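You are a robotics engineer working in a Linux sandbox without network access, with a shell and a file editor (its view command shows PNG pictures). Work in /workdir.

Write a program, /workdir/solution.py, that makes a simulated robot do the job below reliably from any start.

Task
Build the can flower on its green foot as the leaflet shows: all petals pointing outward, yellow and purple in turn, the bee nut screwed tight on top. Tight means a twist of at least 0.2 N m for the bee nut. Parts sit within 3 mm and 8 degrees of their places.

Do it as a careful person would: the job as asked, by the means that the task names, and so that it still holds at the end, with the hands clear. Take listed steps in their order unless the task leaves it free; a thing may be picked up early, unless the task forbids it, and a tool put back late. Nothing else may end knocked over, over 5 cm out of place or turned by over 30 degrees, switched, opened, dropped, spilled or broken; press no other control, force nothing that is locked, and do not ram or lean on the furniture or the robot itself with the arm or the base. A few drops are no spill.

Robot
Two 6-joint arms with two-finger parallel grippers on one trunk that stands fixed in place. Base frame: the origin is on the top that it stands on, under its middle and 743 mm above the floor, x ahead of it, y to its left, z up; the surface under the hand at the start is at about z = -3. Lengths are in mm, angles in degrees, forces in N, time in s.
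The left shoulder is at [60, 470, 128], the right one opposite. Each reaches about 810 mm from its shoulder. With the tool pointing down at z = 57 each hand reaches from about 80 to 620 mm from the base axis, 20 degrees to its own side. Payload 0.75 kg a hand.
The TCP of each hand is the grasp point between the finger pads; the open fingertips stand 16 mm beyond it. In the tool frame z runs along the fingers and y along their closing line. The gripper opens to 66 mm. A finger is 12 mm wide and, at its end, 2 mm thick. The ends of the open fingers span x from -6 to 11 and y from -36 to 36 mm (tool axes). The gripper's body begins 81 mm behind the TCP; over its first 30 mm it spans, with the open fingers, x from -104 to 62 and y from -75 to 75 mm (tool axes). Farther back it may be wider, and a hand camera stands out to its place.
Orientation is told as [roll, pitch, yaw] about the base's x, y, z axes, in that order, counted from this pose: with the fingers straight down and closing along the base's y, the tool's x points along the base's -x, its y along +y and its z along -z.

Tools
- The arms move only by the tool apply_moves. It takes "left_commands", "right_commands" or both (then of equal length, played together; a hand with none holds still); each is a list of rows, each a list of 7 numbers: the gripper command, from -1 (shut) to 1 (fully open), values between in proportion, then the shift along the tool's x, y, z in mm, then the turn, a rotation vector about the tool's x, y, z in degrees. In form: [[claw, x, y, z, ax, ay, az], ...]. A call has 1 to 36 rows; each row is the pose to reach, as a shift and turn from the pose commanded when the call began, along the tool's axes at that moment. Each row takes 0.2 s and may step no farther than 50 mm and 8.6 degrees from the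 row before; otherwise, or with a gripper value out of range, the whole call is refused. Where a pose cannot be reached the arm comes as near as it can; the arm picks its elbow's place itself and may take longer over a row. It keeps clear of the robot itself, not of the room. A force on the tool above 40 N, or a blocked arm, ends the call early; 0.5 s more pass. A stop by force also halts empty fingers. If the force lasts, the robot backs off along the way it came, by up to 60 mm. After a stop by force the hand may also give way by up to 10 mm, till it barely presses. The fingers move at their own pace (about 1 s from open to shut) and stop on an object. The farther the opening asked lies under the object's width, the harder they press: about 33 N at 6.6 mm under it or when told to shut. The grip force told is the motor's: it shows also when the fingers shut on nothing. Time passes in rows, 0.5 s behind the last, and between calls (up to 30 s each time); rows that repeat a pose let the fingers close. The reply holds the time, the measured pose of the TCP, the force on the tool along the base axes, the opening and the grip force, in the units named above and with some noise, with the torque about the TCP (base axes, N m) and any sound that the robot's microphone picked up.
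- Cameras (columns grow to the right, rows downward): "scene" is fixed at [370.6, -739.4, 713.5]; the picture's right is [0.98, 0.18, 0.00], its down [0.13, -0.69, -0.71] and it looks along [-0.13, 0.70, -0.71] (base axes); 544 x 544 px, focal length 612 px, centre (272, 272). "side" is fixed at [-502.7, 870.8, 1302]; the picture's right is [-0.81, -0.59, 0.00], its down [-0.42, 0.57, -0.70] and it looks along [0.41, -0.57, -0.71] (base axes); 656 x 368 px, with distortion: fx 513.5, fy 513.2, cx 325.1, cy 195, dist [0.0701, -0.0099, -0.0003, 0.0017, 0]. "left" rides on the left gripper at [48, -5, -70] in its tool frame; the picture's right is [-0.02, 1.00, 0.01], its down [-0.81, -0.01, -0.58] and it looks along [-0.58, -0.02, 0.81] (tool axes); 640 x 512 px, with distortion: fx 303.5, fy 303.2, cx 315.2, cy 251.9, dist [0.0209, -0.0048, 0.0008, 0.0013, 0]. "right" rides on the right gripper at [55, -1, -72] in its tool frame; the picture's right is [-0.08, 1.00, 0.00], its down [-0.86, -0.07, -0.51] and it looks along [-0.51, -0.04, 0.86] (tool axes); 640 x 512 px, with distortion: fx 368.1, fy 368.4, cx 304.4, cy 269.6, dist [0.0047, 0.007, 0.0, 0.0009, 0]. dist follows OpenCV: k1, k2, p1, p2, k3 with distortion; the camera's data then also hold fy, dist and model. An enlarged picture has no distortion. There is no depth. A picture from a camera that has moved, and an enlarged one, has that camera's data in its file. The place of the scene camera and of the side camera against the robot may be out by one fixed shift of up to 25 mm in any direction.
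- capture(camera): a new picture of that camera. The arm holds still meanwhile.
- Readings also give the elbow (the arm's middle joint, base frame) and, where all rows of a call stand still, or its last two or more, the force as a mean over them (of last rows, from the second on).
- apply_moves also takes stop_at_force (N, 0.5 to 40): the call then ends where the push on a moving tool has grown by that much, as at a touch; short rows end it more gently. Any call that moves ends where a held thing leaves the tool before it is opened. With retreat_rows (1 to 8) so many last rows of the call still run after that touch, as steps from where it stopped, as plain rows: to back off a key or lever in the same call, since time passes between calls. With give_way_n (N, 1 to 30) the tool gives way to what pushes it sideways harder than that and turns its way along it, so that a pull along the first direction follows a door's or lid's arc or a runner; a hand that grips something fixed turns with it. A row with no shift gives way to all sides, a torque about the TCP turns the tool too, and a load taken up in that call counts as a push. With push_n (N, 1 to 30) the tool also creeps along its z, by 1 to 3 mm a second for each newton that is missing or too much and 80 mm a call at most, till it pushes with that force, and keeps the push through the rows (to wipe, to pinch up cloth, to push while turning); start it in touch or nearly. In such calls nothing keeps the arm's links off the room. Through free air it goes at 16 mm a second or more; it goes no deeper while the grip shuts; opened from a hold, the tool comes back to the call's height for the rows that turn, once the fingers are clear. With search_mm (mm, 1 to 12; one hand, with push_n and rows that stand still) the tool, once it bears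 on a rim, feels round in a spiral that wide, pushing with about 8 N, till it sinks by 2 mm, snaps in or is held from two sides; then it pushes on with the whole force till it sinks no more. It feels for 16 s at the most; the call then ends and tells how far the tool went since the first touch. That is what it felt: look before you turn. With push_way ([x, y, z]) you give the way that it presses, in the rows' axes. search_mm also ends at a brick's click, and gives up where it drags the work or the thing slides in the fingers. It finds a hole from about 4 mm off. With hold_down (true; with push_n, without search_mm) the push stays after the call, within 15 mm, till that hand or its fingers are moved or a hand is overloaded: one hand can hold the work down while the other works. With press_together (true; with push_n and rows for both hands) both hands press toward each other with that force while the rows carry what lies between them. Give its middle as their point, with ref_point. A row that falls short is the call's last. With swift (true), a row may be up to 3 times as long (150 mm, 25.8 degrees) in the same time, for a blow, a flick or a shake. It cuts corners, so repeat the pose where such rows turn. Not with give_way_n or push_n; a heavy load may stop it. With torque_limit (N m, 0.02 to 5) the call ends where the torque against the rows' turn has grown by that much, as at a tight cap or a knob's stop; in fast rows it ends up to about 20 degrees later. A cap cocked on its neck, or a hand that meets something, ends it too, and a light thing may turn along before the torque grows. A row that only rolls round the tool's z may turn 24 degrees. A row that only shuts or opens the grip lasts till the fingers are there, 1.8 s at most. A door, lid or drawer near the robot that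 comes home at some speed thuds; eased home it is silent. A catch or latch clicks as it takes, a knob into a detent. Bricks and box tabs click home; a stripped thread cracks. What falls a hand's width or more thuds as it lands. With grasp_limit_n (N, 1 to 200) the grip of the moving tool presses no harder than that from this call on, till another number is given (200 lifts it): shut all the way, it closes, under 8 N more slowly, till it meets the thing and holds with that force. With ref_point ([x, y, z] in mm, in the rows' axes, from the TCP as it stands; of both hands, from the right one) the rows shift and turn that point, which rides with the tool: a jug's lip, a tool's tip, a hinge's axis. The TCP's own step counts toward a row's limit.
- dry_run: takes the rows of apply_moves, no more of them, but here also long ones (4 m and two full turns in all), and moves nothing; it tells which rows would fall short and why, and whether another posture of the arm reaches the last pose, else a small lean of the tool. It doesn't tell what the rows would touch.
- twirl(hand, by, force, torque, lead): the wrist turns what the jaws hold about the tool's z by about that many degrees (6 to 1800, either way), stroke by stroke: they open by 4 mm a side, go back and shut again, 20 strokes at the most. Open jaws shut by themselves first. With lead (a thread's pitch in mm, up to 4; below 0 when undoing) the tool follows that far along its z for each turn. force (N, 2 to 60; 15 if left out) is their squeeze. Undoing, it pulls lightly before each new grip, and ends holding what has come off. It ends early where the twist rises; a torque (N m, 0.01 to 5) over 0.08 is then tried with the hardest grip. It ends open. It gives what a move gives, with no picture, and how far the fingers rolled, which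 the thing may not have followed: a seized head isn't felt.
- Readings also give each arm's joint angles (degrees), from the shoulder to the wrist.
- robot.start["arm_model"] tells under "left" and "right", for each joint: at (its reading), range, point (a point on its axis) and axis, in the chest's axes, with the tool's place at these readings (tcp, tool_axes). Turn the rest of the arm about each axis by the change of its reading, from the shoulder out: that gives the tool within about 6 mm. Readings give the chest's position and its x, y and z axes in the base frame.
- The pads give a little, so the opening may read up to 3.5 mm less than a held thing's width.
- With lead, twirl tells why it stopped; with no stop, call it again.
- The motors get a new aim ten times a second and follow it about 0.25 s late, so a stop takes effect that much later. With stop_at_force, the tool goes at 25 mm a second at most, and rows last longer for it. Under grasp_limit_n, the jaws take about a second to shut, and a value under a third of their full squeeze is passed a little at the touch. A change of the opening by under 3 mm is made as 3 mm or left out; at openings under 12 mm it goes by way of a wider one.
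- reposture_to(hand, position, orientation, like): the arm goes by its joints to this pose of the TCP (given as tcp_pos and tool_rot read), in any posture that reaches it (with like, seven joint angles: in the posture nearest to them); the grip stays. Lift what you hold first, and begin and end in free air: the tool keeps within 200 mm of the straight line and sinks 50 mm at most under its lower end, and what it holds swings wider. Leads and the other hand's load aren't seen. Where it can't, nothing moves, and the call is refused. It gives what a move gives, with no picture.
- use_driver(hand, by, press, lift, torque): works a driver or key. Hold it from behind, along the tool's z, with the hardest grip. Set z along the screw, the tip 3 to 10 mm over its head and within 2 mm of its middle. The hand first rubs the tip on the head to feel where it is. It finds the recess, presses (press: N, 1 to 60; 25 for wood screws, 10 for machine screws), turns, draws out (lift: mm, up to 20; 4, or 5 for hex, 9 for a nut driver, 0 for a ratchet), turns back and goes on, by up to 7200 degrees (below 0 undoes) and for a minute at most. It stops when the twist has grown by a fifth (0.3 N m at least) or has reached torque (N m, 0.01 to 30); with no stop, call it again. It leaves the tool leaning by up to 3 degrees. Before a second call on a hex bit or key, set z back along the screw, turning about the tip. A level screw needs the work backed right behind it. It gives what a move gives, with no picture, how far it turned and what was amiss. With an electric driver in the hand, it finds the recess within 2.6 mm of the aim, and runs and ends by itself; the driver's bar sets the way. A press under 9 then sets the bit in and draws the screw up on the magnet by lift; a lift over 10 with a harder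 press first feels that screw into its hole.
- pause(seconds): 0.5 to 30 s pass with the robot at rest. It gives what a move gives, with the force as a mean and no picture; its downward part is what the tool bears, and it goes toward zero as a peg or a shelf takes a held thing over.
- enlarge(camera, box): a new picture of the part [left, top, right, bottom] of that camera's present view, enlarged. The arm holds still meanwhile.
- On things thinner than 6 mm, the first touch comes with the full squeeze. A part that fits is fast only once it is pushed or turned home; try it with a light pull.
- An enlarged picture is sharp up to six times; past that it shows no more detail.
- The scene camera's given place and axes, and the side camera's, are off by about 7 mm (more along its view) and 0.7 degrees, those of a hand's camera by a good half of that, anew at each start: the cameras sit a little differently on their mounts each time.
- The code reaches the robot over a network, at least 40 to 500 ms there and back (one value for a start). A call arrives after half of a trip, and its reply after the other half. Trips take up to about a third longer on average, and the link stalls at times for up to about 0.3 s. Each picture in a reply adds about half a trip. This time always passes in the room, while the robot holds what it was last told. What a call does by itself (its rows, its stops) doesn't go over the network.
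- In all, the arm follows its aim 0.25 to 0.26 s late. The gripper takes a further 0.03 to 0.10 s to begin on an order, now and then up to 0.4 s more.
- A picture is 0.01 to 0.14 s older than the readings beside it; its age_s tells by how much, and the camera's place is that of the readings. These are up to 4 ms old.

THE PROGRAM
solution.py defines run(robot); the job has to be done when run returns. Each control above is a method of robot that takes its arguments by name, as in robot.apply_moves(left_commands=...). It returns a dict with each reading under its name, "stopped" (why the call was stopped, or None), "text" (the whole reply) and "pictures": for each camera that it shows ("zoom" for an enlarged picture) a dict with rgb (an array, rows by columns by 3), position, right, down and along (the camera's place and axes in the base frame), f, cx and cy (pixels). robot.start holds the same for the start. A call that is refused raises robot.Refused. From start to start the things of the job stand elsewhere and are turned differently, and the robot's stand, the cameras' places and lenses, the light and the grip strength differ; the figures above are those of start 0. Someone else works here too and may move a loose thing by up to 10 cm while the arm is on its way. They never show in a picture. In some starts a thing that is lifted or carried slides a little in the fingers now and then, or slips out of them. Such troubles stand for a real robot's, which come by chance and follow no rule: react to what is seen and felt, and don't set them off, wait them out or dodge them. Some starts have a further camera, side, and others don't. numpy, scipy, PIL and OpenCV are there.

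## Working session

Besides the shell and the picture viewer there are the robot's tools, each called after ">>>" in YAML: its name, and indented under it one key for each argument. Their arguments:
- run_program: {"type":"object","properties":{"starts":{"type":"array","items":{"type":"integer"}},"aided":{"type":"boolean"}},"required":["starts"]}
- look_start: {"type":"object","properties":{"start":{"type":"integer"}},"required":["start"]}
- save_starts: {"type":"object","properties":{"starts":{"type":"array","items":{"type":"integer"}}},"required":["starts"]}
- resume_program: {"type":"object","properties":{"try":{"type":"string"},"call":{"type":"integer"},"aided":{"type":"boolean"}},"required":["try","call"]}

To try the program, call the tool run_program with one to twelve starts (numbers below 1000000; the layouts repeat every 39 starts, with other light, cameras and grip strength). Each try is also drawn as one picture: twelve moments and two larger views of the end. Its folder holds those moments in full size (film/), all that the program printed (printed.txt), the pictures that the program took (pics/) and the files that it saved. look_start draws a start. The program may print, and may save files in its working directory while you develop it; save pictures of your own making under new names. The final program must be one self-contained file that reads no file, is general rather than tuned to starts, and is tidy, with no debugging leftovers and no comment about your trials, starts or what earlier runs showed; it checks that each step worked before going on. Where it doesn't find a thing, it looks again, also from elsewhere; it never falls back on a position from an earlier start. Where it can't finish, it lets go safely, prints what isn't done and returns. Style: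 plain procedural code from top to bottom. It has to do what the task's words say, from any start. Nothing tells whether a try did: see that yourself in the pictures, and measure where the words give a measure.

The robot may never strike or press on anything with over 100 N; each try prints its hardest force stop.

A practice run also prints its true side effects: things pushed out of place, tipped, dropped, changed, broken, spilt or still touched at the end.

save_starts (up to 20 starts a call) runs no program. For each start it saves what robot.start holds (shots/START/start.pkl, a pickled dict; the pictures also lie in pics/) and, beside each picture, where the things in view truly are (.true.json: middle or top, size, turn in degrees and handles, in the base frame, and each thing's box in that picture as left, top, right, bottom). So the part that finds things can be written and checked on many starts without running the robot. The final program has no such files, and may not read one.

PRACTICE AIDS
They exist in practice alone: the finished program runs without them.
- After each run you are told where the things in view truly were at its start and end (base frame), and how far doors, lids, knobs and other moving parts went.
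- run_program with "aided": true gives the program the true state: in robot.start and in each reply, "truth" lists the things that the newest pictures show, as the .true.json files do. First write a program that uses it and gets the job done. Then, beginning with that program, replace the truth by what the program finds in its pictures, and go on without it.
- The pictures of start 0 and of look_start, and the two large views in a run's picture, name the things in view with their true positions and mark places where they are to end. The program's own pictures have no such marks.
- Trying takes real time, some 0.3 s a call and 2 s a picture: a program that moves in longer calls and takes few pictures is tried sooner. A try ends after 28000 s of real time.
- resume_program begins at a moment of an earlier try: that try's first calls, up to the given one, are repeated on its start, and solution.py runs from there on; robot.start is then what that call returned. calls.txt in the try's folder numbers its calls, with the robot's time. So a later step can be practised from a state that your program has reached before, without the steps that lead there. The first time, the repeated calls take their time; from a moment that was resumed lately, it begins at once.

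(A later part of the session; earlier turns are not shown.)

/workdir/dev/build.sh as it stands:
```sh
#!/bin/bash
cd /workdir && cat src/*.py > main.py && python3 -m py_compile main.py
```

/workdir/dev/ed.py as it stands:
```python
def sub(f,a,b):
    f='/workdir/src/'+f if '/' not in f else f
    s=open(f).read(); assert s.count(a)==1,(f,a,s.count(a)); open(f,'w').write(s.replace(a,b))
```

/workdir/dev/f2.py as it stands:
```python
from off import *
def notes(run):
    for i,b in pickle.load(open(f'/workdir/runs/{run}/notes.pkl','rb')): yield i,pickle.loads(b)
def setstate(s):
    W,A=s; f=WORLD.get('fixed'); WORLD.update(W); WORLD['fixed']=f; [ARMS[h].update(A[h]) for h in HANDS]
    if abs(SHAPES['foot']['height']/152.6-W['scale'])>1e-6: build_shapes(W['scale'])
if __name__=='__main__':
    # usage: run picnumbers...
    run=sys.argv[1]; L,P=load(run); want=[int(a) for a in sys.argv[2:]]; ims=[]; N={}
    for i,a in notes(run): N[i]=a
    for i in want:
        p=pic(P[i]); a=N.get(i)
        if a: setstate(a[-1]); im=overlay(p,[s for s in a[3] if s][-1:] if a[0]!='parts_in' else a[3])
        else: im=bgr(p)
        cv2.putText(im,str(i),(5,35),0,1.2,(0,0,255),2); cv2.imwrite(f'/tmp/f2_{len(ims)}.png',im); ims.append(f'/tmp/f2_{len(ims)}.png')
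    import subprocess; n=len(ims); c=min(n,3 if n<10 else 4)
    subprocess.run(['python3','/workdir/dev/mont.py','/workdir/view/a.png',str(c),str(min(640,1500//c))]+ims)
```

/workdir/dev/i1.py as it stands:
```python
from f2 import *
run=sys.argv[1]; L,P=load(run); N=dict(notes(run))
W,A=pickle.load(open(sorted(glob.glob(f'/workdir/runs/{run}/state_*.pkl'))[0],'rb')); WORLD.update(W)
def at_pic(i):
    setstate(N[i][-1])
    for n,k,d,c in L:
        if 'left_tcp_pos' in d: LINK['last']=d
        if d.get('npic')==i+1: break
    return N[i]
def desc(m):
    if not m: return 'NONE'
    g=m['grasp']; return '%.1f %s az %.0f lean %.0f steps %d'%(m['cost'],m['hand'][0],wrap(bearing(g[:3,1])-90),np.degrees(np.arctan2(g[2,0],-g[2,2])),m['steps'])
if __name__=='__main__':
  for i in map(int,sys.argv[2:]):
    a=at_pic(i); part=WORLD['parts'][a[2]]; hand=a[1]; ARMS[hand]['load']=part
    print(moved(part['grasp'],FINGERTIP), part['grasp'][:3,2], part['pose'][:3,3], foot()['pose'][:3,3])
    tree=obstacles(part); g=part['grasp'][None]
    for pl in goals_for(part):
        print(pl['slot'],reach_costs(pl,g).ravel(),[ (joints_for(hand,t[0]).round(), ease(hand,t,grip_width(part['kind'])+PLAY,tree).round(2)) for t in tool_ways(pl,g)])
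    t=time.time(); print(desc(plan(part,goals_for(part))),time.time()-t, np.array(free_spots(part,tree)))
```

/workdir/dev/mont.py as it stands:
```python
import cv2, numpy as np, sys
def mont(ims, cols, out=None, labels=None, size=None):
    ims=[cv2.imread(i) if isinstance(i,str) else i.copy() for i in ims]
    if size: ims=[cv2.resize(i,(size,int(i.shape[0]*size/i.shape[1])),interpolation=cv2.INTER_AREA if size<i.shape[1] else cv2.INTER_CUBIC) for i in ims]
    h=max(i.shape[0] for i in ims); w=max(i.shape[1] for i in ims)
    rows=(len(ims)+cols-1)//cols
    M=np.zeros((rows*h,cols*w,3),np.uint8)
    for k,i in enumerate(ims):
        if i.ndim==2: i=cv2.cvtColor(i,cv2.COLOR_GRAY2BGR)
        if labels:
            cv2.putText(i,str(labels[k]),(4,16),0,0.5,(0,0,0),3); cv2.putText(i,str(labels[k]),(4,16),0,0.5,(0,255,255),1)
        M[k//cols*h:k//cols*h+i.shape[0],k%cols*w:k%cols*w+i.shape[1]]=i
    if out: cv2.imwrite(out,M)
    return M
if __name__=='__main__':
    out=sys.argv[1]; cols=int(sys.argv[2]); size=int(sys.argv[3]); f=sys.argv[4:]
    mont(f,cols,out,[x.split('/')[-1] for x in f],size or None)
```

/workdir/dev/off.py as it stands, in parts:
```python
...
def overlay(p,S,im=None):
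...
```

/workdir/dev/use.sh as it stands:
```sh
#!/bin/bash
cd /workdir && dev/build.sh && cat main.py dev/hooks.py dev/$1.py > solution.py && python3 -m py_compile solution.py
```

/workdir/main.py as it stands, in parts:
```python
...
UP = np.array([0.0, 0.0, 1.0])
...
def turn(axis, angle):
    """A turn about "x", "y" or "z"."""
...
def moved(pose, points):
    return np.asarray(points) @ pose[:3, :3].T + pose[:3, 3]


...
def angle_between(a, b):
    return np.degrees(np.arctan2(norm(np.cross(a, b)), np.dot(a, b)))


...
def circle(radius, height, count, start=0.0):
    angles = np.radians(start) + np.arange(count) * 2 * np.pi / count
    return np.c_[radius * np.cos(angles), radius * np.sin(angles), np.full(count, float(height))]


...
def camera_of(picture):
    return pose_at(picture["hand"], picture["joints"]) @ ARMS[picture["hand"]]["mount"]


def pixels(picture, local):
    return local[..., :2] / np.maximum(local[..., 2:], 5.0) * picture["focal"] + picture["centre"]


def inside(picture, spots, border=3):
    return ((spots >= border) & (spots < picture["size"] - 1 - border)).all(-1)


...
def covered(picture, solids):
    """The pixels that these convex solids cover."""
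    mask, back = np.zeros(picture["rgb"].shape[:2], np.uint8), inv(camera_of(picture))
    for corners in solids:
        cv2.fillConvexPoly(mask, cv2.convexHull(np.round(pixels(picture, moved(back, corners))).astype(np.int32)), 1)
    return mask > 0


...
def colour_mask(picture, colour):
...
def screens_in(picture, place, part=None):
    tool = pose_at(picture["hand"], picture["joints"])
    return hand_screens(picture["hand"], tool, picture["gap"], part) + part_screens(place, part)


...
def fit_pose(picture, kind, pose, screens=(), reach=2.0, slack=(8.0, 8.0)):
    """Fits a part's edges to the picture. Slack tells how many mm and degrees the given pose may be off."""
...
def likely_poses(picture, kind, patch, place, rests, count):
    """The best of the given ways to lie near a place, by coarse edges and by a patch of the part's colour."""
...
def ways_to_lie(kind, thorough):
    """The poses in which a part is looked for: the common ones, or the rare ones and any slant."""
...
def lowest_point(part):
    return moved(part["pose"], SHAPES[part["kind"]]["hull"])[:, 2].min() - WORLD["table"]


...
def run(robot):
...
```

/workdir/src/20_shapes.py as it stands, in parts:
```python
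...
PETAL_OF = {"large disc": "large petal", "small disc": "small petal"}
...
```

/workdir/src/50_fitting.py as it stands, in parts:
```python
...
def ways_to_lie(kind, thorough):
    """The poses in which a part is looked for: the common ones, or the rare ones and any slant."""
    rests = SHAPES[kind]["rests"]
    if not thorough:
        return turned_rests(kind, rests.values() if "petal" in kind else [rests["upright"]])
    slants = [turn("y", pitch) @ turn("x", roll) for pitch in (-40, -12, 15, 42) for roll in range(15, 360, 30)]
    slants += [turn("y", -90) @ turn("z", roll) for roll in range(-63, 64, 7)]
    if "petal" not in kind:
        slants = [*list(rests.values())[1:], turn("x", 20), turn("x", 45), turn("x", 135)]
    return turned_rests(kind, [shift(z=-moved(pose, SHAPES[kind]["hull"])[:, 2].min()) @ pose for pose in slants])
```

View /workdir/view/a.png

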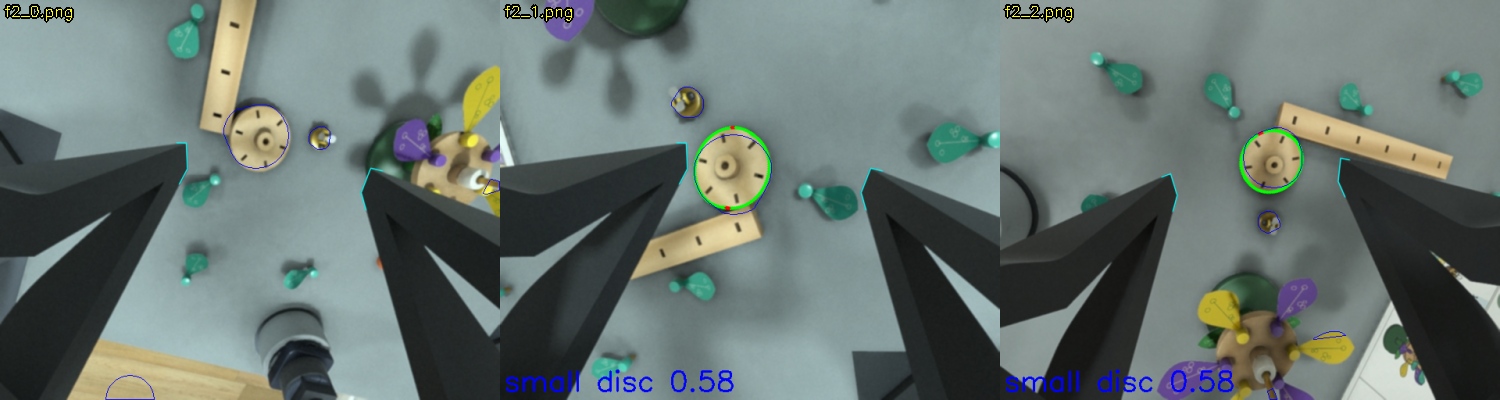

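```bash
cd /workdir/dev && export OMP_NUM_THREADS=1 && cat > /tmp/e.py <<'EOF'
from ed import sub
sub('50_fitting.py','''        slants = [*list(rests.values())[1:], turn("x", 20), turn("x", 45), turn("x", 135)]
''','''        slants = [*list(rests.values())[1:], turn("x", 20), turn("x", 45), turn("x", 135)]
    if kind in PETAL_OF:
        slants = [turn("x", tilt) @ turn("z", twist) for tilt in (12, 24, 40) for twist in range(0, 60, 10)]
''')
EOF
python3 - < /tmp/e.py; cd .. && dev/build.sh; cd dev; python3 p7.py 049_start83 282 294 307; sed -n 95,151p ../src/20_shapes.py
```

```text
282 ('small disc', 'wood') 4 [] 6.8
294 ('small disc', 'wood') 2 [] 3.0
307 ('small disc', 'wood') 4 [] 8.8
    """The pieces of each kind of part at full size."""
    knob = turned_piece([(0, 0), (5.55, 0), (5.88, 0.4), (5.88, 9.5), (5.55, 10), (0, 10)], sharp=(4,))
    leaf = shift(6.8, 0, 1.65) @ turn("y", -10.1)
    hub = turned_piece([(10.5, 10), (10, 10), (10, 21), (9, 22), (4.45, 22), (3.45, 20.95), (3.45, 20)], (3, 4, 5))
    figure = turned_piece([(0, 12.5), (10, 14), (11.5, 18), (11.5, 26), (0, 27)], painted=False)
    return {
        "foot": [turned_piece([(49, 0), (49.75, 0.55), (49.75, 10.8), (49.15, 11.9), (11, 18.4), (0, 18.4)]),
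                 turned_piece([(3.5, 18.4), (2.92, 18.4), (2.92, 151), (1.9, 152.6), (0, 152.6)], painted=False)],
        "tip": [turned_piece([(2.92, -12), (2.92, -1.6), (1.9, 0), (0, 0)], sharp=(2,))],
        "bead": [bead_piece(9, 22, (8.1, 0.9, 3), (8.1, 0.9, 3))],
        "spacer": [bead_piece(10, 14, (9.4, 0.6, 2), (9.4, 0.6, 2))],
        "dome": [bead_piece(14, 12, (13.2, 0, 0.8), (12, 0.95, 3.4))],
        "leaves": [dict(bead_piece(7.95, 12, (7.6, 0.3, 0.9), (7.6, 0.3, 0.9)), painted=False),
                   blade_piece(leaf, 54, LEAF_BLADE), blade_piece(turn("z", 180) @ leaf, 54, LEAF_BLADE)],
        "large disc": [plate_piece(42), hub],
        "small disc": [plate_piece(36), hub],
        "large petal": [knob, tab_piece(), blade_piece(BLADE_ROOT, BLADE_LENGTH["large petal"], LARGE_BLADE)],
        "small petal": [knob, tab_piece(), blade_piece(BLADE_ROOT, BLADE_LENGTH["small petal"], SMALL_BLADE)],
        "bee": [turned_piece([(3, 0), (12.3, 0), (12.85, 1), (12.85, 10.9), (12.55, 12), (0, 12)], sharp=(1, 4)),
                dict(figure, edges=np.zeros((0, 13)))]}


def planes_of(corners):
    return np.unique(ConvexHull(corners).equations.round(4), axis=0)


def build_shapes(scale):
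    WORLD["scale"] = scale
    for kind, pieces in design().items():
        corners = [piece["corners"] * scale for piece in pieces]
        hull = np.vstack(corners)
        shape = dict(corners=corners, planes=[planes_of(points) for points in corners], height=hull[:, 2].max(),
                     middle=(hull.min(0) + hull.max(0)) / 2, hull=hull[ConvexHull(hull).vertices])
        shape["radius"] = norm(hull - shape["middle"], axis=1).max()
        for name in ("edges", "skin"):
            shape[name] = np.vstack([piece[name] for piece in pieces])
            shape[name][:, :3] *= scale
            shape[name + " piece"] = np.repeat(range(len(pieces)), [len(piece[name]) for piece in pieces])
        shape["painted"] = np.array([piece["painted"] for piece in pieces])[shape["skin piece"]]
        shape["period"] = 360 if "petal" in kind else 60 if "disc" in kind else 180 if kind == "leaves" else 0
        shape["rests"] = {name: shift(z=-moved(pose, hull)[:, 2].min()) @ pose for name, pose in leanings(kind).items()}
        SHAPES[kind] = shape


def leanings(kind):
    """The ways in which a part can lie on the table."""
    upright, over = np.eye(4), turn("x", 180)
    if "petal" in kind:
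        nod, rise, flop = (22.6, 17.8, 5.1) if kind == "large petal" else (26.2, 16.7, 1.9)
        return {"upright": turn("y", nod), "on its tab": upright, "over": turn("y", -flop) @ over,
                "left side": turn("y", -rise) @ turn("x", -90), "right side": turn("y", -rise) @ turn("x", 90)}
    if "disc" in kind:
        return {"upright": upright, "over": turn("x", 160 if kind == "large disc" else 156)}
    lying = {"bead": ["side"], "spacer": ["side"], "dome": ["side", "over"], "bee": ["side"], "leaves": ["over"]}
    return {"upright": upright, **{name: over if name == "over" else turn("x", 90) for name in lying.get(kind, [])}}
```

```bash
cd /workdir/dev && export OMP_NUM_THREADS=1 && cat > p8.py <<'EOF'
from i1 import *
import main, subprocess
pt=np.array([251,173,12.]); ims=[]
for i in range(282,420):
    if i not in N: continue
    at_pic(i); p=P[i]; loc=moved(inv(camera_of(p)),pt); 
    if not inside(p,pixels(p,loc),100) or p['focal']/loc[2]<1.8: continue
    p=pic(p); paint=colour_mask(p,'wood')&covered(p,[pt+circle(38,0,20)])
    poses=likely_poses(p,'small disc',paint,pt,ways_to_lie('small disc',True),8)
    S=[fit_pose(p,'small disc',q,screens_in(p,pt),slack=(8.4,10.)) for q in poses]; S=[fit_pose(p,'small disc',s['pose'],screens_in(p,pt),1.2,slack=(8.4,10.)) for s in S]
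    print(i,round(p['focal']/loc[2],1),[(round(float(s['score']),2),round(float(angle_between(s['pose'][:3,2],UP))),round(float(lowest_point(s)))) for s in S])
    im=overlay(p,[max(S,key=lambda s:s['score'])]); cv2.imwrite(f'/tmp/f2_{len(ims)}.png',im); ims.append(f'/tmp/f2_{len(ims)}.png')
    if len(ims)==3: break
n=len(ims); c=min(n,3); subprocess.run(['python3','/workdir/dev/mont.py','/workdir/view/a.png',str(c),str(min(640,1500//c))]+ims)
EOF
python3 p8.py 049_start83
```

```text
375 4.6 [(0.26, 41, -2), (0.28, 41, -3), (0.27, 41, -2), (0.76, 13, 1), (0.26, 38, 5), (0.75, 13, 1), (0.23, 22, -5), (0.42, 24, 4)]
395 4.5 [(0.28, 13, -1), (0.29, 13, 3), (0.23, 26, -2), (0.21, 12, 2), (0.37, 13, 4), (0.27, 23, 3), (0.25, 24, 2), (0.27, 24, -2)]
```

View /workdir/view/a.png

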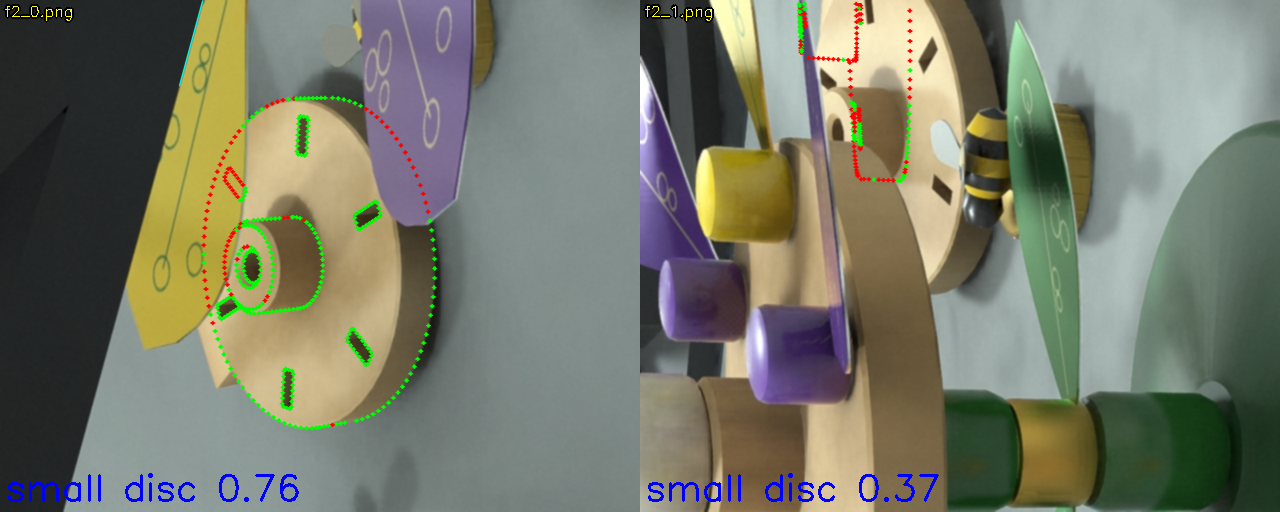

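```bash
cd /workdir/dev && export OMP_NUM_THREADS=1 && sed -e 's/^ims=\[\]/ims=[]; f0=main.fit_pose\ndef fp(p,k,q,*a,**o):\n    s=f0(p,k,q,*a,**o)\n    if norm(s["pose"][:2,3]-[251,173])<12: print("   ",round(s["score"],2),s["pose"][:3,3].round(),s["pose"][:3,2],round(bearing(s["pose"][:3,0])%60),o.get("reach"),"from",q[:3,2],round(bearing(q[:3,0])%60))\n    return s\nmain.fit_pose=fp/' p7.py > p9.py && python3 p9.py 049_start83 282 294 307
```

```text
    0.31 [249. 172.   1.] [ 0.02 -0.1   0.99] 35 None from [-0. -0.  1.] 33
    0.26 [249. 172.   2.] [ 0.05 -0.08  1.  ] 45 None from [-0. -0.  1.] 49
    0.23 [250. 172.   5.] [ 0.   -0.06  1.  ] 59 None from [-0. -0.  1.] 60
    0.25 [250. 171.   3.] [ 0.01 -0.03  1.  ] 21 None from [-0. -0.  1.] 16
    0.43 [249. 175.   7.] [ 0.04 -0.22  0.97] 35 None from [ 0.06 -0.2   0.98] 36
    0.42 [249. 176.   7.] [ 0.03 -0.22  0.97] 35 1.2 from [ 0.04 -0.22  0.97] 35
    0.44 [249. 175.   7.] [ 0.03 -0.22  0.98] 36 None from [-0.09 -0.19  0.98] 36
    0.46 [249. 175.   7.] [ 0.04 -0.22  0.98] 36 1.2 from [ 0.03 -0.22  0.98] 36
    0.4 [249. 174.   2.] [ 0.04 -0.19  0.98] 35 None from [ 0.14 -0.16  0.98] 30
    0.44 [249. 174.   4.] [ 0.05 -0.2   0.98] 36 1.2 from [ 0.04 -0.19  0.98] 35
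    0.37 [249. 175.   7.] [ 0.03 -0.21  0.98] 43 None from [-0.   -0.21  0.98] 49
    0.34 [249. 175.   6.] [ 0.05 -0.21  0.98] 42 1.2 from [ 0.03 -0.21  0.98] 43
    0.35 [249. 175.   6.] [ 0.03 -0.22  0.98] 25 None from [-0.   -0.21  0.98] 20
    0.34 [249. 175.   5.] [ 0.04 -0.21  0.98] 27 1.2 from [ 0.03 -0.22  0.98] 25
    0.31 [249. 175.   6.] [ 0.03 -0.21  0.98] 4 None from [ 0.06 -0.2   0.98] 6
    0.33 [249. 175.   6.] [ 0.04 -0.21  0.98] 47 None from [-0.03 -0.21  0.98] 52
    0.37 [249. 176.   7.] [ 0.04 -0.22  0.97] 44 1.2 from [ 0.04 -0.21  0.98] 47
    0.28 [249. 172.  -1.] [0.19 0.12 0.97] 32 None from [0.17 0.11 0.98] 32
282 ('small disc', 'wood') 4 [] 6.8
    0.35 [250. 175.   4.] [ 0.02 -0.16  0.99] 34 None from [0. 0. 1.] 33
    0.43 [249. 175.   6.] [ 0.03 -0.22  0.98] 35 1.2 from [ 0.02 -0.16  0.99] 34
    0.18 [255. 176.  -6.] [-0.01 -0.01  1.  ] 8 None from [0. 0. 1.] 8
    0.23 [252. 176.  -1.] [-0.02  0.    1.  ] 48 None from [0. 0. 1.] 49
    0.45 [249. 175.   6.] [ 0.03 -0.22  0.98] 35 None from [ 0.06 -0.2   0.98] 36
    0.47 [249. 175.   6.] [ 0.03 -0.22  0.98] 35 1.2 from [ 0.03 -0.22  0.98] 35
    0.49 [249. 175.   6.] [ 0.03 -0.21  0.98] 36 None from [-0.09 -0.19  0.98] 36
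    0.53 [249. 175.   7.] [ 0.03 -0.22  0.97] 36 1.2 from [ 0.03 -0.21  0.98] 36
    0.42 [249. 175.   6.] [ 0.05 -0.21  0.98] 35 None from [ 0.14 -0.16  0.98] 30
    0.52 [249. 175.   7.] [ 0.04 -0.22  0.98] 36 1.2 from [ 0.05 -0.21  0.98] 35
    0.4 [250. 175.   5.] [ 0.02 -0.21  0.98] 28 None from [-0.03 -0.21  0.98] 21
    0.38 [250. 175.   5.] [ 0.03 -0.21  0.98] 28 1.2 from [ 0.02 -0.21  0.98] 28
    0.36 [249. 175.   5.] [ 0.02 -0.21  0.98] 1 None from [ 0.   -0.21  0.98] 60
    0.36 [249. 175.   6.] [ 0.02 -0.21  0.98] 1 1.2 from [ 0.02 -0.21  0.98] 1
    0.36 [250. 175.   5.] [ 0.03 -0.21  0.98] 1 None from [ 0.03 -0.21  0.98] 58
    0.34 [250. 175.   5.] [ 0.03 -0.22  0.98] 1 1.2 from [ 0.03 -0.21  0.98] 1
    0.34 [249. 175.   6.] [ 0.02 -0.22  0.98] 10 None from [ 0.09 -0.19  0.98] 14
    0.35 [249. 175.   6.] [ 0.02 -0.22  0.98] 10 1.2 from [ 0.02 -0.22  0.98] 10
    0.29 [251. 174.   5.] [-0.16  0.13  0.98] 30 None from [-0.16  0.14  0.98] 29
294 ('small disc', 'wood') 2 [] 3.0
    0.37 [250. 176.   3.] [ 0.03 -0.16  0.99] 35 None from [ 0. -0.  1.] 33
    0.48 [249. 176.   5.] [ 0.04 -0.21  0.98] 35 1.2 from [ 0.03 -0.16  0.99] 35
    0.23 [250. 176.   3.] [ 0.02 -0.1   0.99] 44 None from [ 0. -0.  1.] 49
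    0.2 [250. 176.   3.] [ 0.02 -0.09  1.  ] 21 None from [ 0. -0.  1.] 16
    0.23 [250. 176.   3.] [ 0.02 -0.1   0.99] 1 None from [ 0. -0.  1.] 60
    0.49 [249. 176.   4.] [ 0.03 -0.21  0.98] 35 None from [ 0.06 -0.2   0.98] 36
    0.44 [249. 176.   5.] [ 0.04 -0.21  0.98] 35 1.2 from [ 0.03 -0.21  0.98] 35
    0.44 [249. 176.   4.] [ 0.04 -0.21  0.98] 36 None from [-0.09 -0.19  0.98] 36
    0.48 [249. 176.   4.] [ 0.04 -0.21  0.98] 36 1.2 from [ 0.04 -0.21  0.98] 36
    0.33 [249. 176.   4.] [ 0.04 -0.22  0.97] 24 None from [ 0.03 -0.21  0.98] 18
    0.36 [249. 176.   4.] [ 0.04 -0.21  0.98] 27 1.2 from [ 0.04 -0.22  0.97] 24
    0.33 [250. 176.   3.] [ 0.03 -0.22  0.98] 1 None from [ 0.   -0.21  0.98] 60
    0.31 [250. 176.   3.] [ 0.03 -0.22  0.98] 1 1.2 from [ 0.03 -0.22  0.98] 1
    0.36 [250. 176.   3.] [ 0.03 -0.22  0.98] 42 None from [ 0.   -0.21  0.98] 49
    0.37 [250. 176.   3.] [ 0.02 -0.22  0.98] 42 1.2 from [ 0.03 -0.22  0.98] 42
    0.32 [249. 176.   4.] [ 0.04 -0.21  0.98] 7 None from [ 0.06 -0.2   0.98] 6
    0.29 [249. 176.   6.] [ 0.17 -0.18  0.97] 31 None from [ 0.14 -0.16  0.98] 30
    0.25 [250. 175.   3.] [-0.23  0.05  0.97] 32 None from [-0.21  0.03  0.98] 32
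307 ('small disc', 'wood') 4 [] 8.6
```

```bash
cd /workdir && cp -r src old/src_v12 && dev/use.sh full && tail -5 solution.py
```

```text
    dbg(WORLD['calibration'],wanted(),[ARMS[h]['finger_score'] for h in HANDS],round(time.time()-T0),round(time.process_time())); _bf0()
def run(robot):
    try: _run(robot)
    except Exception as e: print(repr(e)[:100]); DBG.write(traceback.format_exc())
    finally: finish()
```

>>> run_program:
  starts: [92,40,41,42,43,44,45,46,47,48]

```text
start 92: the program ran to its end; ended at 1269 s after 955 calls; force stops 1, the hardest at 40 N; side effects: none; picture: runs/050_start92/film.png
truly, at the start (base frame, mm): flower foot middle [274.0, 45.0, 62.0], turned -118.0 degrees; long stem bead middle [538.0, 307.0, 1.0], turned 87.0 degrees; pair of leaves middle [450.0, 73.0, -4.0], turned 5.0 degrees; long stem bead middle [150.0, -210.0, 1.0], turned -28.0 degrees; large slotted disc middle [354.0, -107.0, 1.0], turned -84.0 degrees; spacer bead middle [249.0, 156.0, -3.0], turned 146.0 degrees; small slotted disc middle [413.0, 188.0, 1.0], turned 71.0 degrees; domed bead middle [335.0, 149.0, -4.0], turned -143.0 degrees; large petal middle [112.0, -7.0, -7.0], turned -2.0 degrees; large petal middle [339.0, -253.0, -7.0], turned 178.0 degrees; large petal middle [399.0, 12.0, -7.0], turned -12.0 degrees; large petal middle [439.0, -68.0, -7.0], turned 149.0 degrees; large petal middle [142.0, -313.0, -7.0], turned -109.0 degrees; large petal middle [453.0, -265.0, -7.0], turned 24.0 degrees; small petal middle [136.0, 91.0, 1.0], turned 98.0 degrees; small petal middle [110.0, 299.0, 1.0], turned 45.0 degrees
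truly, at the end (base frame, mm): flower foot middle [277.0, 42.0, 62.0], turned 172.0 degrees; long stem bead middle [277.0, 42.0, 49.0], turned -13.0 degrees; pair of leaves middle [277.0, 42.0, 33.0], turned -75.0 degrees; long stem bead middle [277.0, 42.0, 18.0], turned 61.0 degrees; large slotted disc middle [277.0, 42.0, 69.0], turned -13.0 degrees; spacer bead middle [277.0, 42.0, 86.0], turned 80.0 degrees; small slotted disc middle [277.0, 42.0, 103.0], turned -165.0 degrees; domed bead middle [277.0, 42.0, 118.0], turned -168.0 degrees; large petal middle [333.0, 30.0, 72.0], turned -12.0 degrees; large petal middle [294.0, -13.0, 72.0], turned -73.0 degrees; large petal middle [238.0, 1.0, 72.0], turned -134.0 degrees; large petal middle [317.0, 84.0, 72.0], turned 47.0 degrees; large petal middle [261.0, 97.0, 72.0], turned 107.0 degrees; large petal middle [221.0, 55.0, 72.0], turned 168.0 degrees; small petal middle [246.0, 74.0, 103.0], turned 135.0 degrees; small petal middle [288.0, 85.0, 103.0], turned 75.0 degrees
The flower is built; the wrist read 0.41 N m at the nut.
{'calls': 955, 'pics': 348} 1997 154

start 40: the program ran to its end; ended at 1093 s after 947 calls; force stops 0; side effects: none; picture: runs/050_start40/film.png
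truly, at the start (base frame, mm): flower foot middle [383.0, 240.0, 73.0], turned -94.0 degrees; long stem bead middle [190.0, -42.0, 10.0], turned 39.0 degrees; pair of leaves middle [338.0, 381.0, 5.0], turned -178.0 degrees; long stem bead middle [400.0, 143.0, 10.0], turned -24.0 degrees; large slotted disc middle [282.0, 61.0, 10.0], turned 6.0 degrees; spacer bead middle [233.0, 446.0, 6.0], turned 99.0 degrees; small slotted disc middle [139.0, 231.0, 10.0], turned 94.0 degrees; domed bead middle [499.0, 371.0, 5.0], turned -84.0 degrees; large petal middle [223.0, -149.0, 1.0], turned -68.0 degrees; large petal middle [259.0, 235.0, 1.0], turned 53.0 degrees; large petal middle [86.0, 66.0, 1.0], turned -32.0 degrees; large petal middle [489.0, -116.0, 1.0], turned 12.0 degrees; large petal middle [383.0, 33.0, 1.0], turned 45.0 degrees; large petal middle [362.0, -95.0, 1.0], turned -5.0 degrees; small petal middle [270.0, 517.0, 9.0], turned 102.0 degrees; small petal middle [405.0, 570.0, 9.0], turned 48.0 degrees
truly, at the end (base frame, mm): flower foot middle [384.0, 240.0, 73.0], turned -95.0 degrees; long stem bead middle [384.0, 239.0, 60.0], turned 41.0 degrees; pair of leaves middle [384.0, 239.0, 43.0], turned 2.0 degrees; long stem bead middle [384.0, 239.0, 27.0], turned -56.0 degrees; large slotted disc middle [384.0, 239.0, 81.0], turned -2.0 degrees; spacer bead middle [384.0, 239.0, 99.0], turned 96.0 degrees; small slotted disc middle [384.0, 240.0, 116.0], turned 85.0 degrees; domed bead middle [384.0, 239.0, 132.0], turned -43.0 degrees; large petal middle [445.0, 237.0, 84.0], turned -2.0 degrees; large petal middle [324.0, 241.0, 84.0], turned 179.0 degrees; large petal middle [353.0, 188.0, 84.0], turned -121.0 degrees; large petal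 middle [413.0, 186.0, 84.0], turned -62.0 degrees; large petal middle [356.0, 292.0, 84.0], turned 118.0 degrees; large petal middle [415.0, 291.0, 84.0], turned 60.0 degrees; small petal middle [389.0, 285.0, 117.0], turned 84.0 degrees; small petal middle [422.0, 212.0, 117.0], turned -36.0 degrees
The flower is built; the wrist read 0.42 N m at the nut.
{'calls': 947, 'pics': 342} 1734 110

start 41: the program ran to its end; ended at 1096 s after 917 calls; force stops 0; side effects: none; picture: runs/050_start41/film.png
truly, at the start (base frame, mm): flower foot middle [290.0, 106.0, 71.0], turned -97.0 degrees; long stem bead middle [244.0, 237.0, 9.0], turned 161.0 degrees; pair of leaves middle [148.0, 63.0, 4.0], turned 73.0 degrees; long stem bead middle [95.0, -81.0, 9.0], turned 13.0 degrees; large slotted disc middle [448.0, 211.0, 9.0], turned 76.0 degrees; spacer bead middle [70.0, 59.0, 5.0], turned 8.0 degrees; small slotted disc middle [332.0, -87.0, 9.0], turned -86.0 degrees; domed bead middle [366.0, -7.0, 4.0], turned 169.0 degrees; large petal middle [398.0, 122.0, 0.0], turned -79.0 degrees; large petal middle [499.0, -232.0, 0.0], turned -90.0 degrees; large petal middle [206.0, -176.0, 0.0], turned 156.0 degrees; large petal middle [162.0, -281.0, 0.0], turned -127.0 degrees; large petal middle [328.0, -245.0, 0.0], turned -102.0 degrees; large petal middle [401.0, -76.0, 12.0], turned 103.0 degrees; small petal middle [397.0, 436.0, 9.0], turned 78.0 degrees; small petal middle [196.0, 254.0, 9.0], turned 113.0 degrees
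truly, at the end (base frame, mm): flower foot middle [291.0, 106.0, 71.0], turned -108.0 degrees; long stem bead middle [291.0, 106.0, 26.0], turned 172.0 degrees; pair of leaves middle [291.0, 106.0, 42.0], turned -7.0 degrees; long stem bead middle [291.0, 106.0, 58.0], turned 75.0 degrees; large slotted disc middle [291.0, 106.0, 79.0], turned 52.0 degrees; small slotted disc middle [291.0, 106.0, 113.0], turned -37.0 degrees; domed bead middle [292.0, 106.0, 129.0], turned 153.0 degrees; large petal middle [328.0, 152.0, 82.0], turned 52.0 degrees; large petal middle [349.0, 98.0, 82.0], turned -8.0 degrees; large petal middle [314.0, 52.0, 82.0], turned -66.0 degrees; large petal middle [269.0, 160.0, 82.0], turned 113.0 degrees; large petal middle [233.0, 113.0, 82.0], turned 173.0 degrees; large petal middle [255.0, 60.0, 82.0], turned -128.0 degrees; small petal middle [286.0, 61.0, 114.0], turned -97.0 degrees; small petal middle [333.0, 123.0, 114.0], turned 23.0 degrees; small petal middle [297.0, 150.0, 114.0], turned 82.0 degrees
The flower is built; the wrist read 0.44 N m at the nut.
{'calls': 917, 'pics': 337} 1638 120

start 42: the program ran to its end; ended at 1118 s after 969 calls; force stops 0; side effects: none; picture: runs/050_start42/film.png
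truly, at the start (base frame, mm): flower foot middle [234.0, 51.0, 75.0], turned 79.0 degrees; long stem bead middle [95.0, 47.0, 10.0], turned -20.0 degrees; pair of leaves middle [417.0, 98.0, 5.0], turned 161.0 degrees; long stem bead middle [221.0, 231.0, 10.0], turned 6.0 degrees; large slotted disc middle [373.0, -65.0, 10.0], turned -117.0 degrees; spacer bead middle [255.0, 161.0, 6.0], turned -97.0 degrees; small slotted disc middle [398.0, 224.0, 10.0], turned -86.0 degrees; domed bead middle [449.0, -75.0, 5.0], turned 110.0 degrees; large petal middle [246.0, -67.0, 1.0], turned 34.0 degrees; large petal middle [471.0, -303.0, 1.0], turned -65.0 degrees; large petal middle [318.0, 114.0, 1.0], turned -93.0 degrees; large petal middle [382.0, -213.0, 19.0], turned -97.0 degrees; large petal middle [309.0, -292.0, 1.0], turned -67.0 degrees; large petal middle [149.0, -269.0, 1.0], turned -119.0 degrees; small petal middle [183.0, 307.0, 10.0], turned 176.0 degrees; small petal middle [671.0, 304.0, 10.0], turned 19.0 degrees
truly, at the end (base frame, mm): flower foot middle [234.0, 51.0, 75.0], turned 70.0 degrees; long stem bead middle [235.0, 50.0, 28.0], turned 59.0 degrees; pair of leaves middle [234.0, 51.0, 45.0], turned -10.0 degrees; long stem bead middle [235.0, 50.0, 62.0], turned 53.0 degrees; large slotted disc middle [235.0, 50.0, 84.0], turned -69.0 degrees; spacer bead middle [235.0, 51.0, 102.0], turned -105.0 degrees; small slotted disc middle [235.0, 50.0, 120.0], turned 20.0 degrees; domed bead middle [235.0, 51.0, 137.0], turned 100.0 degrees; large petal middle [274.0, 98.0, 87.0], turned 51.0 degrees; large petal middle [213.0, 108.0, 87.0], turned 111.0 degrees; large petal middle [256.0, -8.0, 87.0], turned -70.0 degrees; large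 petal middle [196.0, 2.0, 87.0], turned -129.0 degrees; large petal middle [174.0, 60.0, 87.0], turned 171.0 degrees; large petal middle [296.0, 40.0, 87.0], turned -10.0 degrees; small petal middle [271.0, 20.0, 121.0], turned -40.0 degrees; small petal middle [279.0, 66.0, 121.0], turned 20.0 degrees
The flower is built; the wrist read 0.4 N m at the nut.
{'calls': 969, 'pics': 364} 1675 127

start 43: the program ran to its end; ended at 1522 s after 989 calls; force stops 0; side effects: none; picture: runs/050_start43/film.png
truly, at the start (base frame, mm): flower foot middle [298.0, 56.0, 66.0], turned -12.0 degrees; long stem bead middle [92.0, 205.0, 2.0], turned 80.0 degrees; pair of leaves middle [285.0, 401.0, -3.0], turned -170.0 degrees; long stem bead middle [464.0, 40.0, 2.0], turned -17.0 degrees; large slotted disc middle [336.0, -73.0, 2.0], turned -89.0 degrees; spacer bead middle [204.0, -250.0, -2.0], turned 158.0 degrees; small slotted disc middle [363.0, 195.0, 2.0], turned -118.0 degrees; domed bead middle [407.0, 18.0, -3.0], turned -109.0 degrees; large petal middle [221.0, -316.0, -7.0], turned -124.0 degrees; large petal middle [385.0, -209.0, 11.0], turned -85.0 degrees; large petal middle [197.0, -53.0, -7.0], turned -167.0 degrees; large petal middle [460.0, -46.0, -7.0], turned -176.0 degrees; large petal middle [170.0, 106.0, -7.0], turned -42.0 degrees; large petal middle [501.0, -222.0, -7.0], turned -172.0 degrees; small petal middle [119.0, 304.0, 2.0], turned -130.0 degrees; small petal middle [377.0, 125.0, 2.0], turned -11.0 degrees
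truly, at the end (base frame, mm): flower foot middle [300.0, 55.0, 66.0], turned -26.0 degrees; long stem bead middle [300.0, 55.0, 53.0], turned 12.0 degrees; pair of leaves middle [300.0, 55.0, 36.0], turned 166.0 degrees; long stem bead middle [300.0, 56.0, 20.0], turned 86.0 degrees; large slotted disc middle [301.0, 55.0, 74.0], turned -70.0 degrees; small slotted disc middle [300.0, 55.0, 109.0], turned 17.0 degrees; domed bead middle [300.0, 55.0, 126.0], turned -114.0 degrees; large petal middle [320.0, -2.0, 77.0], turned -71.0 degrees; large petal middle [281.0, 112.0, 77.0], turned 108.0 degrees; large petal middle [340.0, 101.0, 77.0], turned 49.0 degrees; large petal middle [261.0, 9.0, 77.0], turned -131.0 degrees; large petal middle [241.0, 67.0, 77.0], turned 169.0 degrees; large petal middle [360.0, 44.0, 77.0], turned -11.0 degrees; small petal middle [345.0, 69.0, 110.0], turned 16.0 degrees; small petal middle [256.0, 42.0, 110.0], turned -162.0 degrees; small petal middle [334.0, 24.0, 110.0], turned -43.0 degrees
The flower is built; the wrist read 0.45 N m at the nut.
{'calls': 989, 'pics': 356} 2111 126

start 44: the program ran to its end; ended at 1442 s after 1158 calls; force stops 0; side effects: none; picture: runs/050_start44/film.png
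truly, at the start (base frame, mm): flower foot middle [301.0, -7.0, 74.0], turned -75.0 degrees; long stem bead middle [288.0, 350.0, 10.0], turned 103.0 degrees; pair of leaves middle [439.0, -53.0, 5.0], turned -103.0 degrees; long stem bead middle [450.0, -130.0, 10.0], turned 11.0 degrees; large slotted disc middle [336.0, -149.0, 10.0], turned 157.0 degrees; spacer bead middle [325.0, 105.0, 6.0], turned 55.0 degrees; small slotted disc middle [403.0, 145.0, 10.0], turned -103.0 degrees; domed bead middle [171.0, -72.0, 5.0], turned -165.0 degrees; large petal middle [79.0, -81.0, 2.0], turned 74.0 degrees; large petal middle [326.0, -350.0, 2.0], turned -72.0 degrees; large petal middle [566.0, -329.0, 2.0], turned -73.0 degrees; large petal middle [453.0, -265.0, 19.0], turned -91.0 degrees; large petal middle [411.0, -264.0, 19.0], turned -91.0 degrees; large petal middle [327.0, -262.0, 19.0], turned -91.0 degrees; small petal middle [109.0, 46.0, 10.0], turned 131.0 degrees; small petal middle [73.0, 183.0, 10.0], turned -6.0 degrees
truly, at the end (base frame, mm): flower foot middle [318.0, -3.0, 74.0], turned -130.0 degrees; long stem bead middle [318.0, -3.0, 61.0], turned 167.0 degrees; pair of leaves middle [318.0, -2.0, 44.0], turned 125.0 degrees; long stem bead middle [318.0, -3.0, 28.0], turned 37.0 degrees; large slotted disc middle [318.0, -3.0, 82.0], turned -177.0 degrees; spacer bead middle [318.0, -3.0, 100.0], turned -1.0 degrees; small slotted disc middle [318.0, -3.0, 117.0], turned -29.0 degrees; domed bead middle [318.0, -3.0, 134.0], turned 144.0 degrees; large petal middle [257.0, -7.0, 85.0], turned -177.0 degrees; large petal middle [284.0, 47.0, 85.0], turned 124.0 degrees; large petal middle [345.0, 51.0, 85.0], turned 64.0 degrees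; large petal middle [379.0, 0.0, 85.0], turned 3.0 degrees; large petal middle [351.0, -54.0, 85.0], turned -56.0 degrees; large petal middle [291.0, -57.0, 85.0], turned -117.0 degrees; small petal middle [319.0, -49.0, 118.0], turned -89.0 degrees; small petal middle [317.0, 43.0, 118.0], turned 92.0 degrees
The flower is built; the wrist read 0.45 N m at the nut.
{'calls': 1158, 'pics': 486} 2244 167

start 45: the program ran to its end; ended at 1138 s after 951 calls; force stops 0; side effects: none; picture: runs/050_start45/film.png
truly, at the start (base frame, mm): flower foot middle [304.0, 9.0, 74.0], turned -112.0 degrees; long stem bead middle [109.0, -17.0, 9.0], turned 39.0 degrees; pair of leaves middle [456.0, 68.0, 4.0], turned -97.0 degrees; long stem bead middle [214.0, -305.0, 9.0], turned 5.0 degrees; large slotted disc middle [312.0, 326.0, 9.0], turned -101.0 degrees; spacer bead middle [247.0, 78.0, 5.0], turned -174.0 degrees; small slotted disc middle [376.0, -158.0, 9.0], turned 142.0 degrees; domed bead middle [450.0, 169.0, 4.0], turned 156.0 degrees; large petal middle [134.0, -230.0, 0.0], turned 61.0 degrees; large petal middle [161.0, 72.0, 0.0], turned 121.0 degrees; large petal middle [249.0, -315.0, 8.0], turned -68.0 degrees; large petal middle [225.0, -88.0, 0.0], turned 85.0 degrees; large petal middle [300.0, -258.0, 18.0], turned -93.0 degrees; large petal middle [402.0, -308.0, 0.0], turned -14.0 degrees; small petal middle [605.0, 214.0, 9.0], turned 44.0 degrees; small petal middle [385.0, 20.0, 9.0], turned 75.0 degrees
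truly, at the end (base frame, mm): flower foot middle [305.0, 10.0, 74.0], turned -128.0 degrees; long stem bead middle [305.0, 10.0, 27.0], turned 33.0 degrees; pair of leaves middle [305.0, 11.0, 44.0], turned 165.0 degrees; long stem bead middle [305.0, 10.0, 61.0], turned 170.0 degrees; large slotted disc middle [305.0, 11.0, 83.0], turned -131.0 degrees; spacer bead middle [305.0, 10.0, 101.0], turned -154.0 degrees; small slotted disc middle [305.0, 10.0, 119.0], turned 137.0 degrees; domed bead middle [305.0, 10.0, 135.0], turned -178.0 degrees; large petal middle [366.0, -1.0, 86.0], turned -11.0 degrees; large petal middle [345.0, 57.0, 86.0], turned 50.0 degrees; large petal middle [285.0, 69.0, 86.0], turned 108.0 degrees; large petal middle [244.0, 22.0, 86.0], turned 169.0 degrees; large petal middle [265.0, -36.0, 86.0], turned -132.0 degrees; large petal middle [325.0, -48.0, 86.0], turned -72.0 degrees; small petal middle [315.0, 56.0, 119.0], turned 77.0 degrees; small petal middle [295.0, -36.0, 119.0], turned -102.0 degrees
The flower is built; the wrist read 0.46 N m at the nut.
{'calls': 951, 'pics': 339} 1688 119

start 46: the program ran to its end; ended at 1539 s after 918 calls; force stops 0; side effects: none; picture: runs/050_start46/film.png
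truly, at the start (base frame, mm): flower foot middle [319.0, -37.0, 73.0], turned -111.0 degrees; long stem bead middle [227.0, -4.0, 9.0], turned -7.0 degrees; pair of leaves middle [435.0, -184.0, 4.0], turned 43.0 degrees; long stem bead middle [371.0, -285.0, 9.0], turned 18.0 degrees; large slotted disc middle [310.0, -150.0, 9.0], turned 118.0 degrees; spacer bead middle [449.0, 17.0, 5.0], turned 179.0 degrees; small slotted disc middle [172.0, 167.0, 9.0], turned -87.0 degrees; domed bead middle [407.0, 9.0, 4.0], turned 3.0 degrees; large petal middle [528.0, -302.0, 0.0], turned -58.0 degrees; large petal middle [126.0, -185.0, 0.0], turned -16.0 degrees; large petal middle [167.0, -270.0, 0.0], turned -156.0 degrees; large petal middle [395.0, -290.0, 17.0], turned -101.0 degrees; large petal middle [328.0, -374.0, 0.0], turned -69.0 degrees; large petal middle [436.0, 87.0, 0.0], turned 155.0 degrees; small petal middle [209.0, -72.0, 8.0], turned 132.0 degrees; small petal middle [334.0, 80.0, 8.0], turned -112.0 degrees
truly, at the end (base frame, mm): flower foot middle [319.0, -34.0, 73.0], turned -115.0 degrees; long stem bead middle [319.0, -34.0, 26.0], turned 74.0 degrees; pair of leaves middle [319.0, -35.0, 43.0], turned 28.0 degrees; long stem bead middle [319.0, -34.0, 60.0], turned 94.0 degrees; large slotted disc middle [318.0, -34.0, 81.0], turned 147.0 degrees; spacer bead middle [319.0, -34.0, 99.0], turned 170.0 degrees; small slotted disc middle [319.0, -34.0, 117.0], turned 176.0 degrees; domed bead middle [319.0, -34.0, 134.0], turned -72.0 degrees; large petal middle [321.0, 27.0, 84.0], turned 87.0 degrees; large petal middle [315.0, -95.0, 84.0], turned -94.0 degrees; large petal middle [370.0, -67.0, 84.0], turned -33.0 degrees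; large petal middle [373.0, -6.0, 84.0], turned 27.0 degrees; large petal middle [264.0, -62.0, 84.0], turned -151.0 degrees; large petal middle [267.0, -1.0, 84.0], turned 147.0 degrees; small petal middle [339.0, -76.0, 118.0], turned -64.0 degrees; small petal middle [293.0, -73.0, 118.0], turned -124.0 degrees
The flower is built; the wrist read 0.46 N m at the nut.
{'calls': 918, 'pics': 344} 2106 120

start 47: the program ran to its end; ended at 1337 s after 989 calls; force stops 1, the hardest at 40 N; side effects: none; picture: runs/050_start47/film.png
truly, at the start (base frame, mm): flower foot middle [330.0, 31.0, 72.0], turned -102.0 degrees; long stem bead middle [208.0, 81.0, 9.0], turned 70.0 degrees; pair of leaves middle [249.0, -8.0, 4.0], turned 101.0 degrees; long stem bead middle [349.0, 124.0, 9.0], turned -10.0 degrees; large slotted disc middle [475.0, 312.0, 9.0], turned -102.0 degrees; spacer bead middle [189.0, -25.0, 5.0], turned -178.0 degrees; small slotted disc middle [317.0, -124.0, 9.0], turned 118.0 degrees; domed bead middle [385.0, -282.0, 4.0], turned -84.0 degrees; large petal middle [73.0, -291.0, 0.0], turned 160.0 degrees; large petal middle [201.0, -308.0, 0.0], turned 129.0 degrees; large petal middle [196.0, -185.0, 0.0], turned 11.0 degrees; large petal middle [538.0, -248.0, 0.0], turned -5.0 degrees; large petal middle [18.0, -92.0, 0.0], turned -145.0 degrees; large petal middle [96.0, -156.0, 0.0], turned 178.0 degrees; small petal middle [203.0, 301.0, 9.0], turned 65.0 degrees; small petal middle [326.0, 224.0, 16.0], turned -77.0 degrees
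truly, at the end (base frame, mm): flower foot middle [340.0, 29.0, 72.0], turned -159.0 degrees; long stem bead middle [340.0, 29.0, 59.0], turned -46.0 degrees; pair of leaves middle [340.0, 29.0, 43.0], turned -57.0 degrees; long stem bead middle [340.0, 29.0, 26.0], turned -97.0 degrees; large slotted disc middle [340.0, 29.0, 80.0], turned -176.0 degrees; spacer bead middle [340.0, 29.0, 98.0], turned 133.0 degrees; small slotted disc middle [340.0, 29.0, 115.0], turned 36.0 degrees; domed bead middle [340.0, 29.0, 131.0], turned 34.0 degrees; large petal middle [307.0, 79.0, 83.0], turned 123.0 degrees; large petal middle [281.0, 25.0, 83.0], turned -176.0 degrees; large petal middle [314.0, -25.0, 83.0], turned -116.0 degrees; large petal middle [367.0, 83.0, 83.0], turned 64.0 degrees; large petal middle [400.0, 33.0, 83.0], turned 4.0 degrees; large petal middle [374.0, -21.0, 83.0], turned -56.0 degrees; small petal middle [382.0, 11.0, 116.0], turned -24.0 degrees; small petal middle [299.0, 48.0, 116.0], turned 155.0 degrees
The flower is built; the wrist read 0.51 N m at the nut.
{'calls': 989, 'pics': 341} 2268 122

start 48: the program ran to its end; ended at 1177 s after 884 calls; force stops 0; side effects: none; picture: runs/050_start48/film.png
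truly, at the start (base frame, mm): flower foot middle [349.0, -6.0, 70.0], turned -112.0 degrees; long stem bead middle [255.0, 209.0, 8.0], turned -163.0 degrees; pair of leaves middle [348.0, 204.0, 3.0], turned -11.0 degrees; long stem bead middle [173.0, 271.0, 8.0], turned 89.0 degrees; large slotted disc middle [371.0, -145.0, 8.0], turned -13.0 degrees; spacer bead middle [90.0, 15.0, 4.0], turned -43.0 degrees; small slotted disc middle [283.0, 116.0, 8.0], turned -176.0 degrees; domed bead middle [392.0, 113.0, 3.0], turned -60.0 degrees; large petal middle [168.0, -305.0, 0.0], turned 18.0 degrees; large petal middle [170.0, -158.0, 0.0], turned -33.0 degrees; large petal middle [267.0, -167.0, 0.0], turned 53.0 degrees; large petal middle [377.0, -329.0, 0.0], turned 158.0 degrees; large petal middle [155.0, -80.0, 0.0], turned -21.0 degrees; large petal middle [489.0, -273.0, 0.0], turned -17.0 degrees; small petal middle [380.0, 274.0, 9.0], turned -147.0 degrees; small petal middle [120.0, 210.0, 8.0], turned 149.0 degrees
truly, at the end (base frame, mm): flower foot middle [340.0, -30.0, 70.0], turned -111.0 degrees; long stem bead middle [340.0, -30.0, 25.0], turned -135.0 degrees; pair of leaves middle [340.0, -30.0, 41.0], turned -106.0 degrees; long stem bead middle [340.0, -30.0, 57.0], turned 151.0 degrees; large slotted disc middle [340.0, -30.0, 77.0], turned 16.0 degrees; spacer bead middle [340.0, -30.0, 94.0], turned -9.0 degrees; small slotted disc middle [340.0, -30.0, 111.0], turned 104.0 degrees; domed bead middle [392.0, 113.0, 3.0], turned -60.0 degrees; large petal middle [298.0, 10.0, 80.0], turned 136.0 degrees; large petal middle [383.0, -70.0, 80.0], turned -43.0 degrees; large petal middle [326.0, -87.0, 80.0], turned -105.0 degrees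; large petal middle [284.0, -46.0, 80.0], turned -164.0 degrees; large petal middle [396.0, -14.0, 80.0], turned 16.0 degrees; large petal middle [354.0, 26.0, 80.0], turned 76.0 degrees; small petal middle [309.0, -62.0, 112.0], turned -134.0 degrees; small petal middle [294.0, 24.0, 9.0], turned -14.0 degrees
Not done: small petal, dome, bee, tightening the nut.
{'calls': 884, 'pics': 397} 1559 219
```

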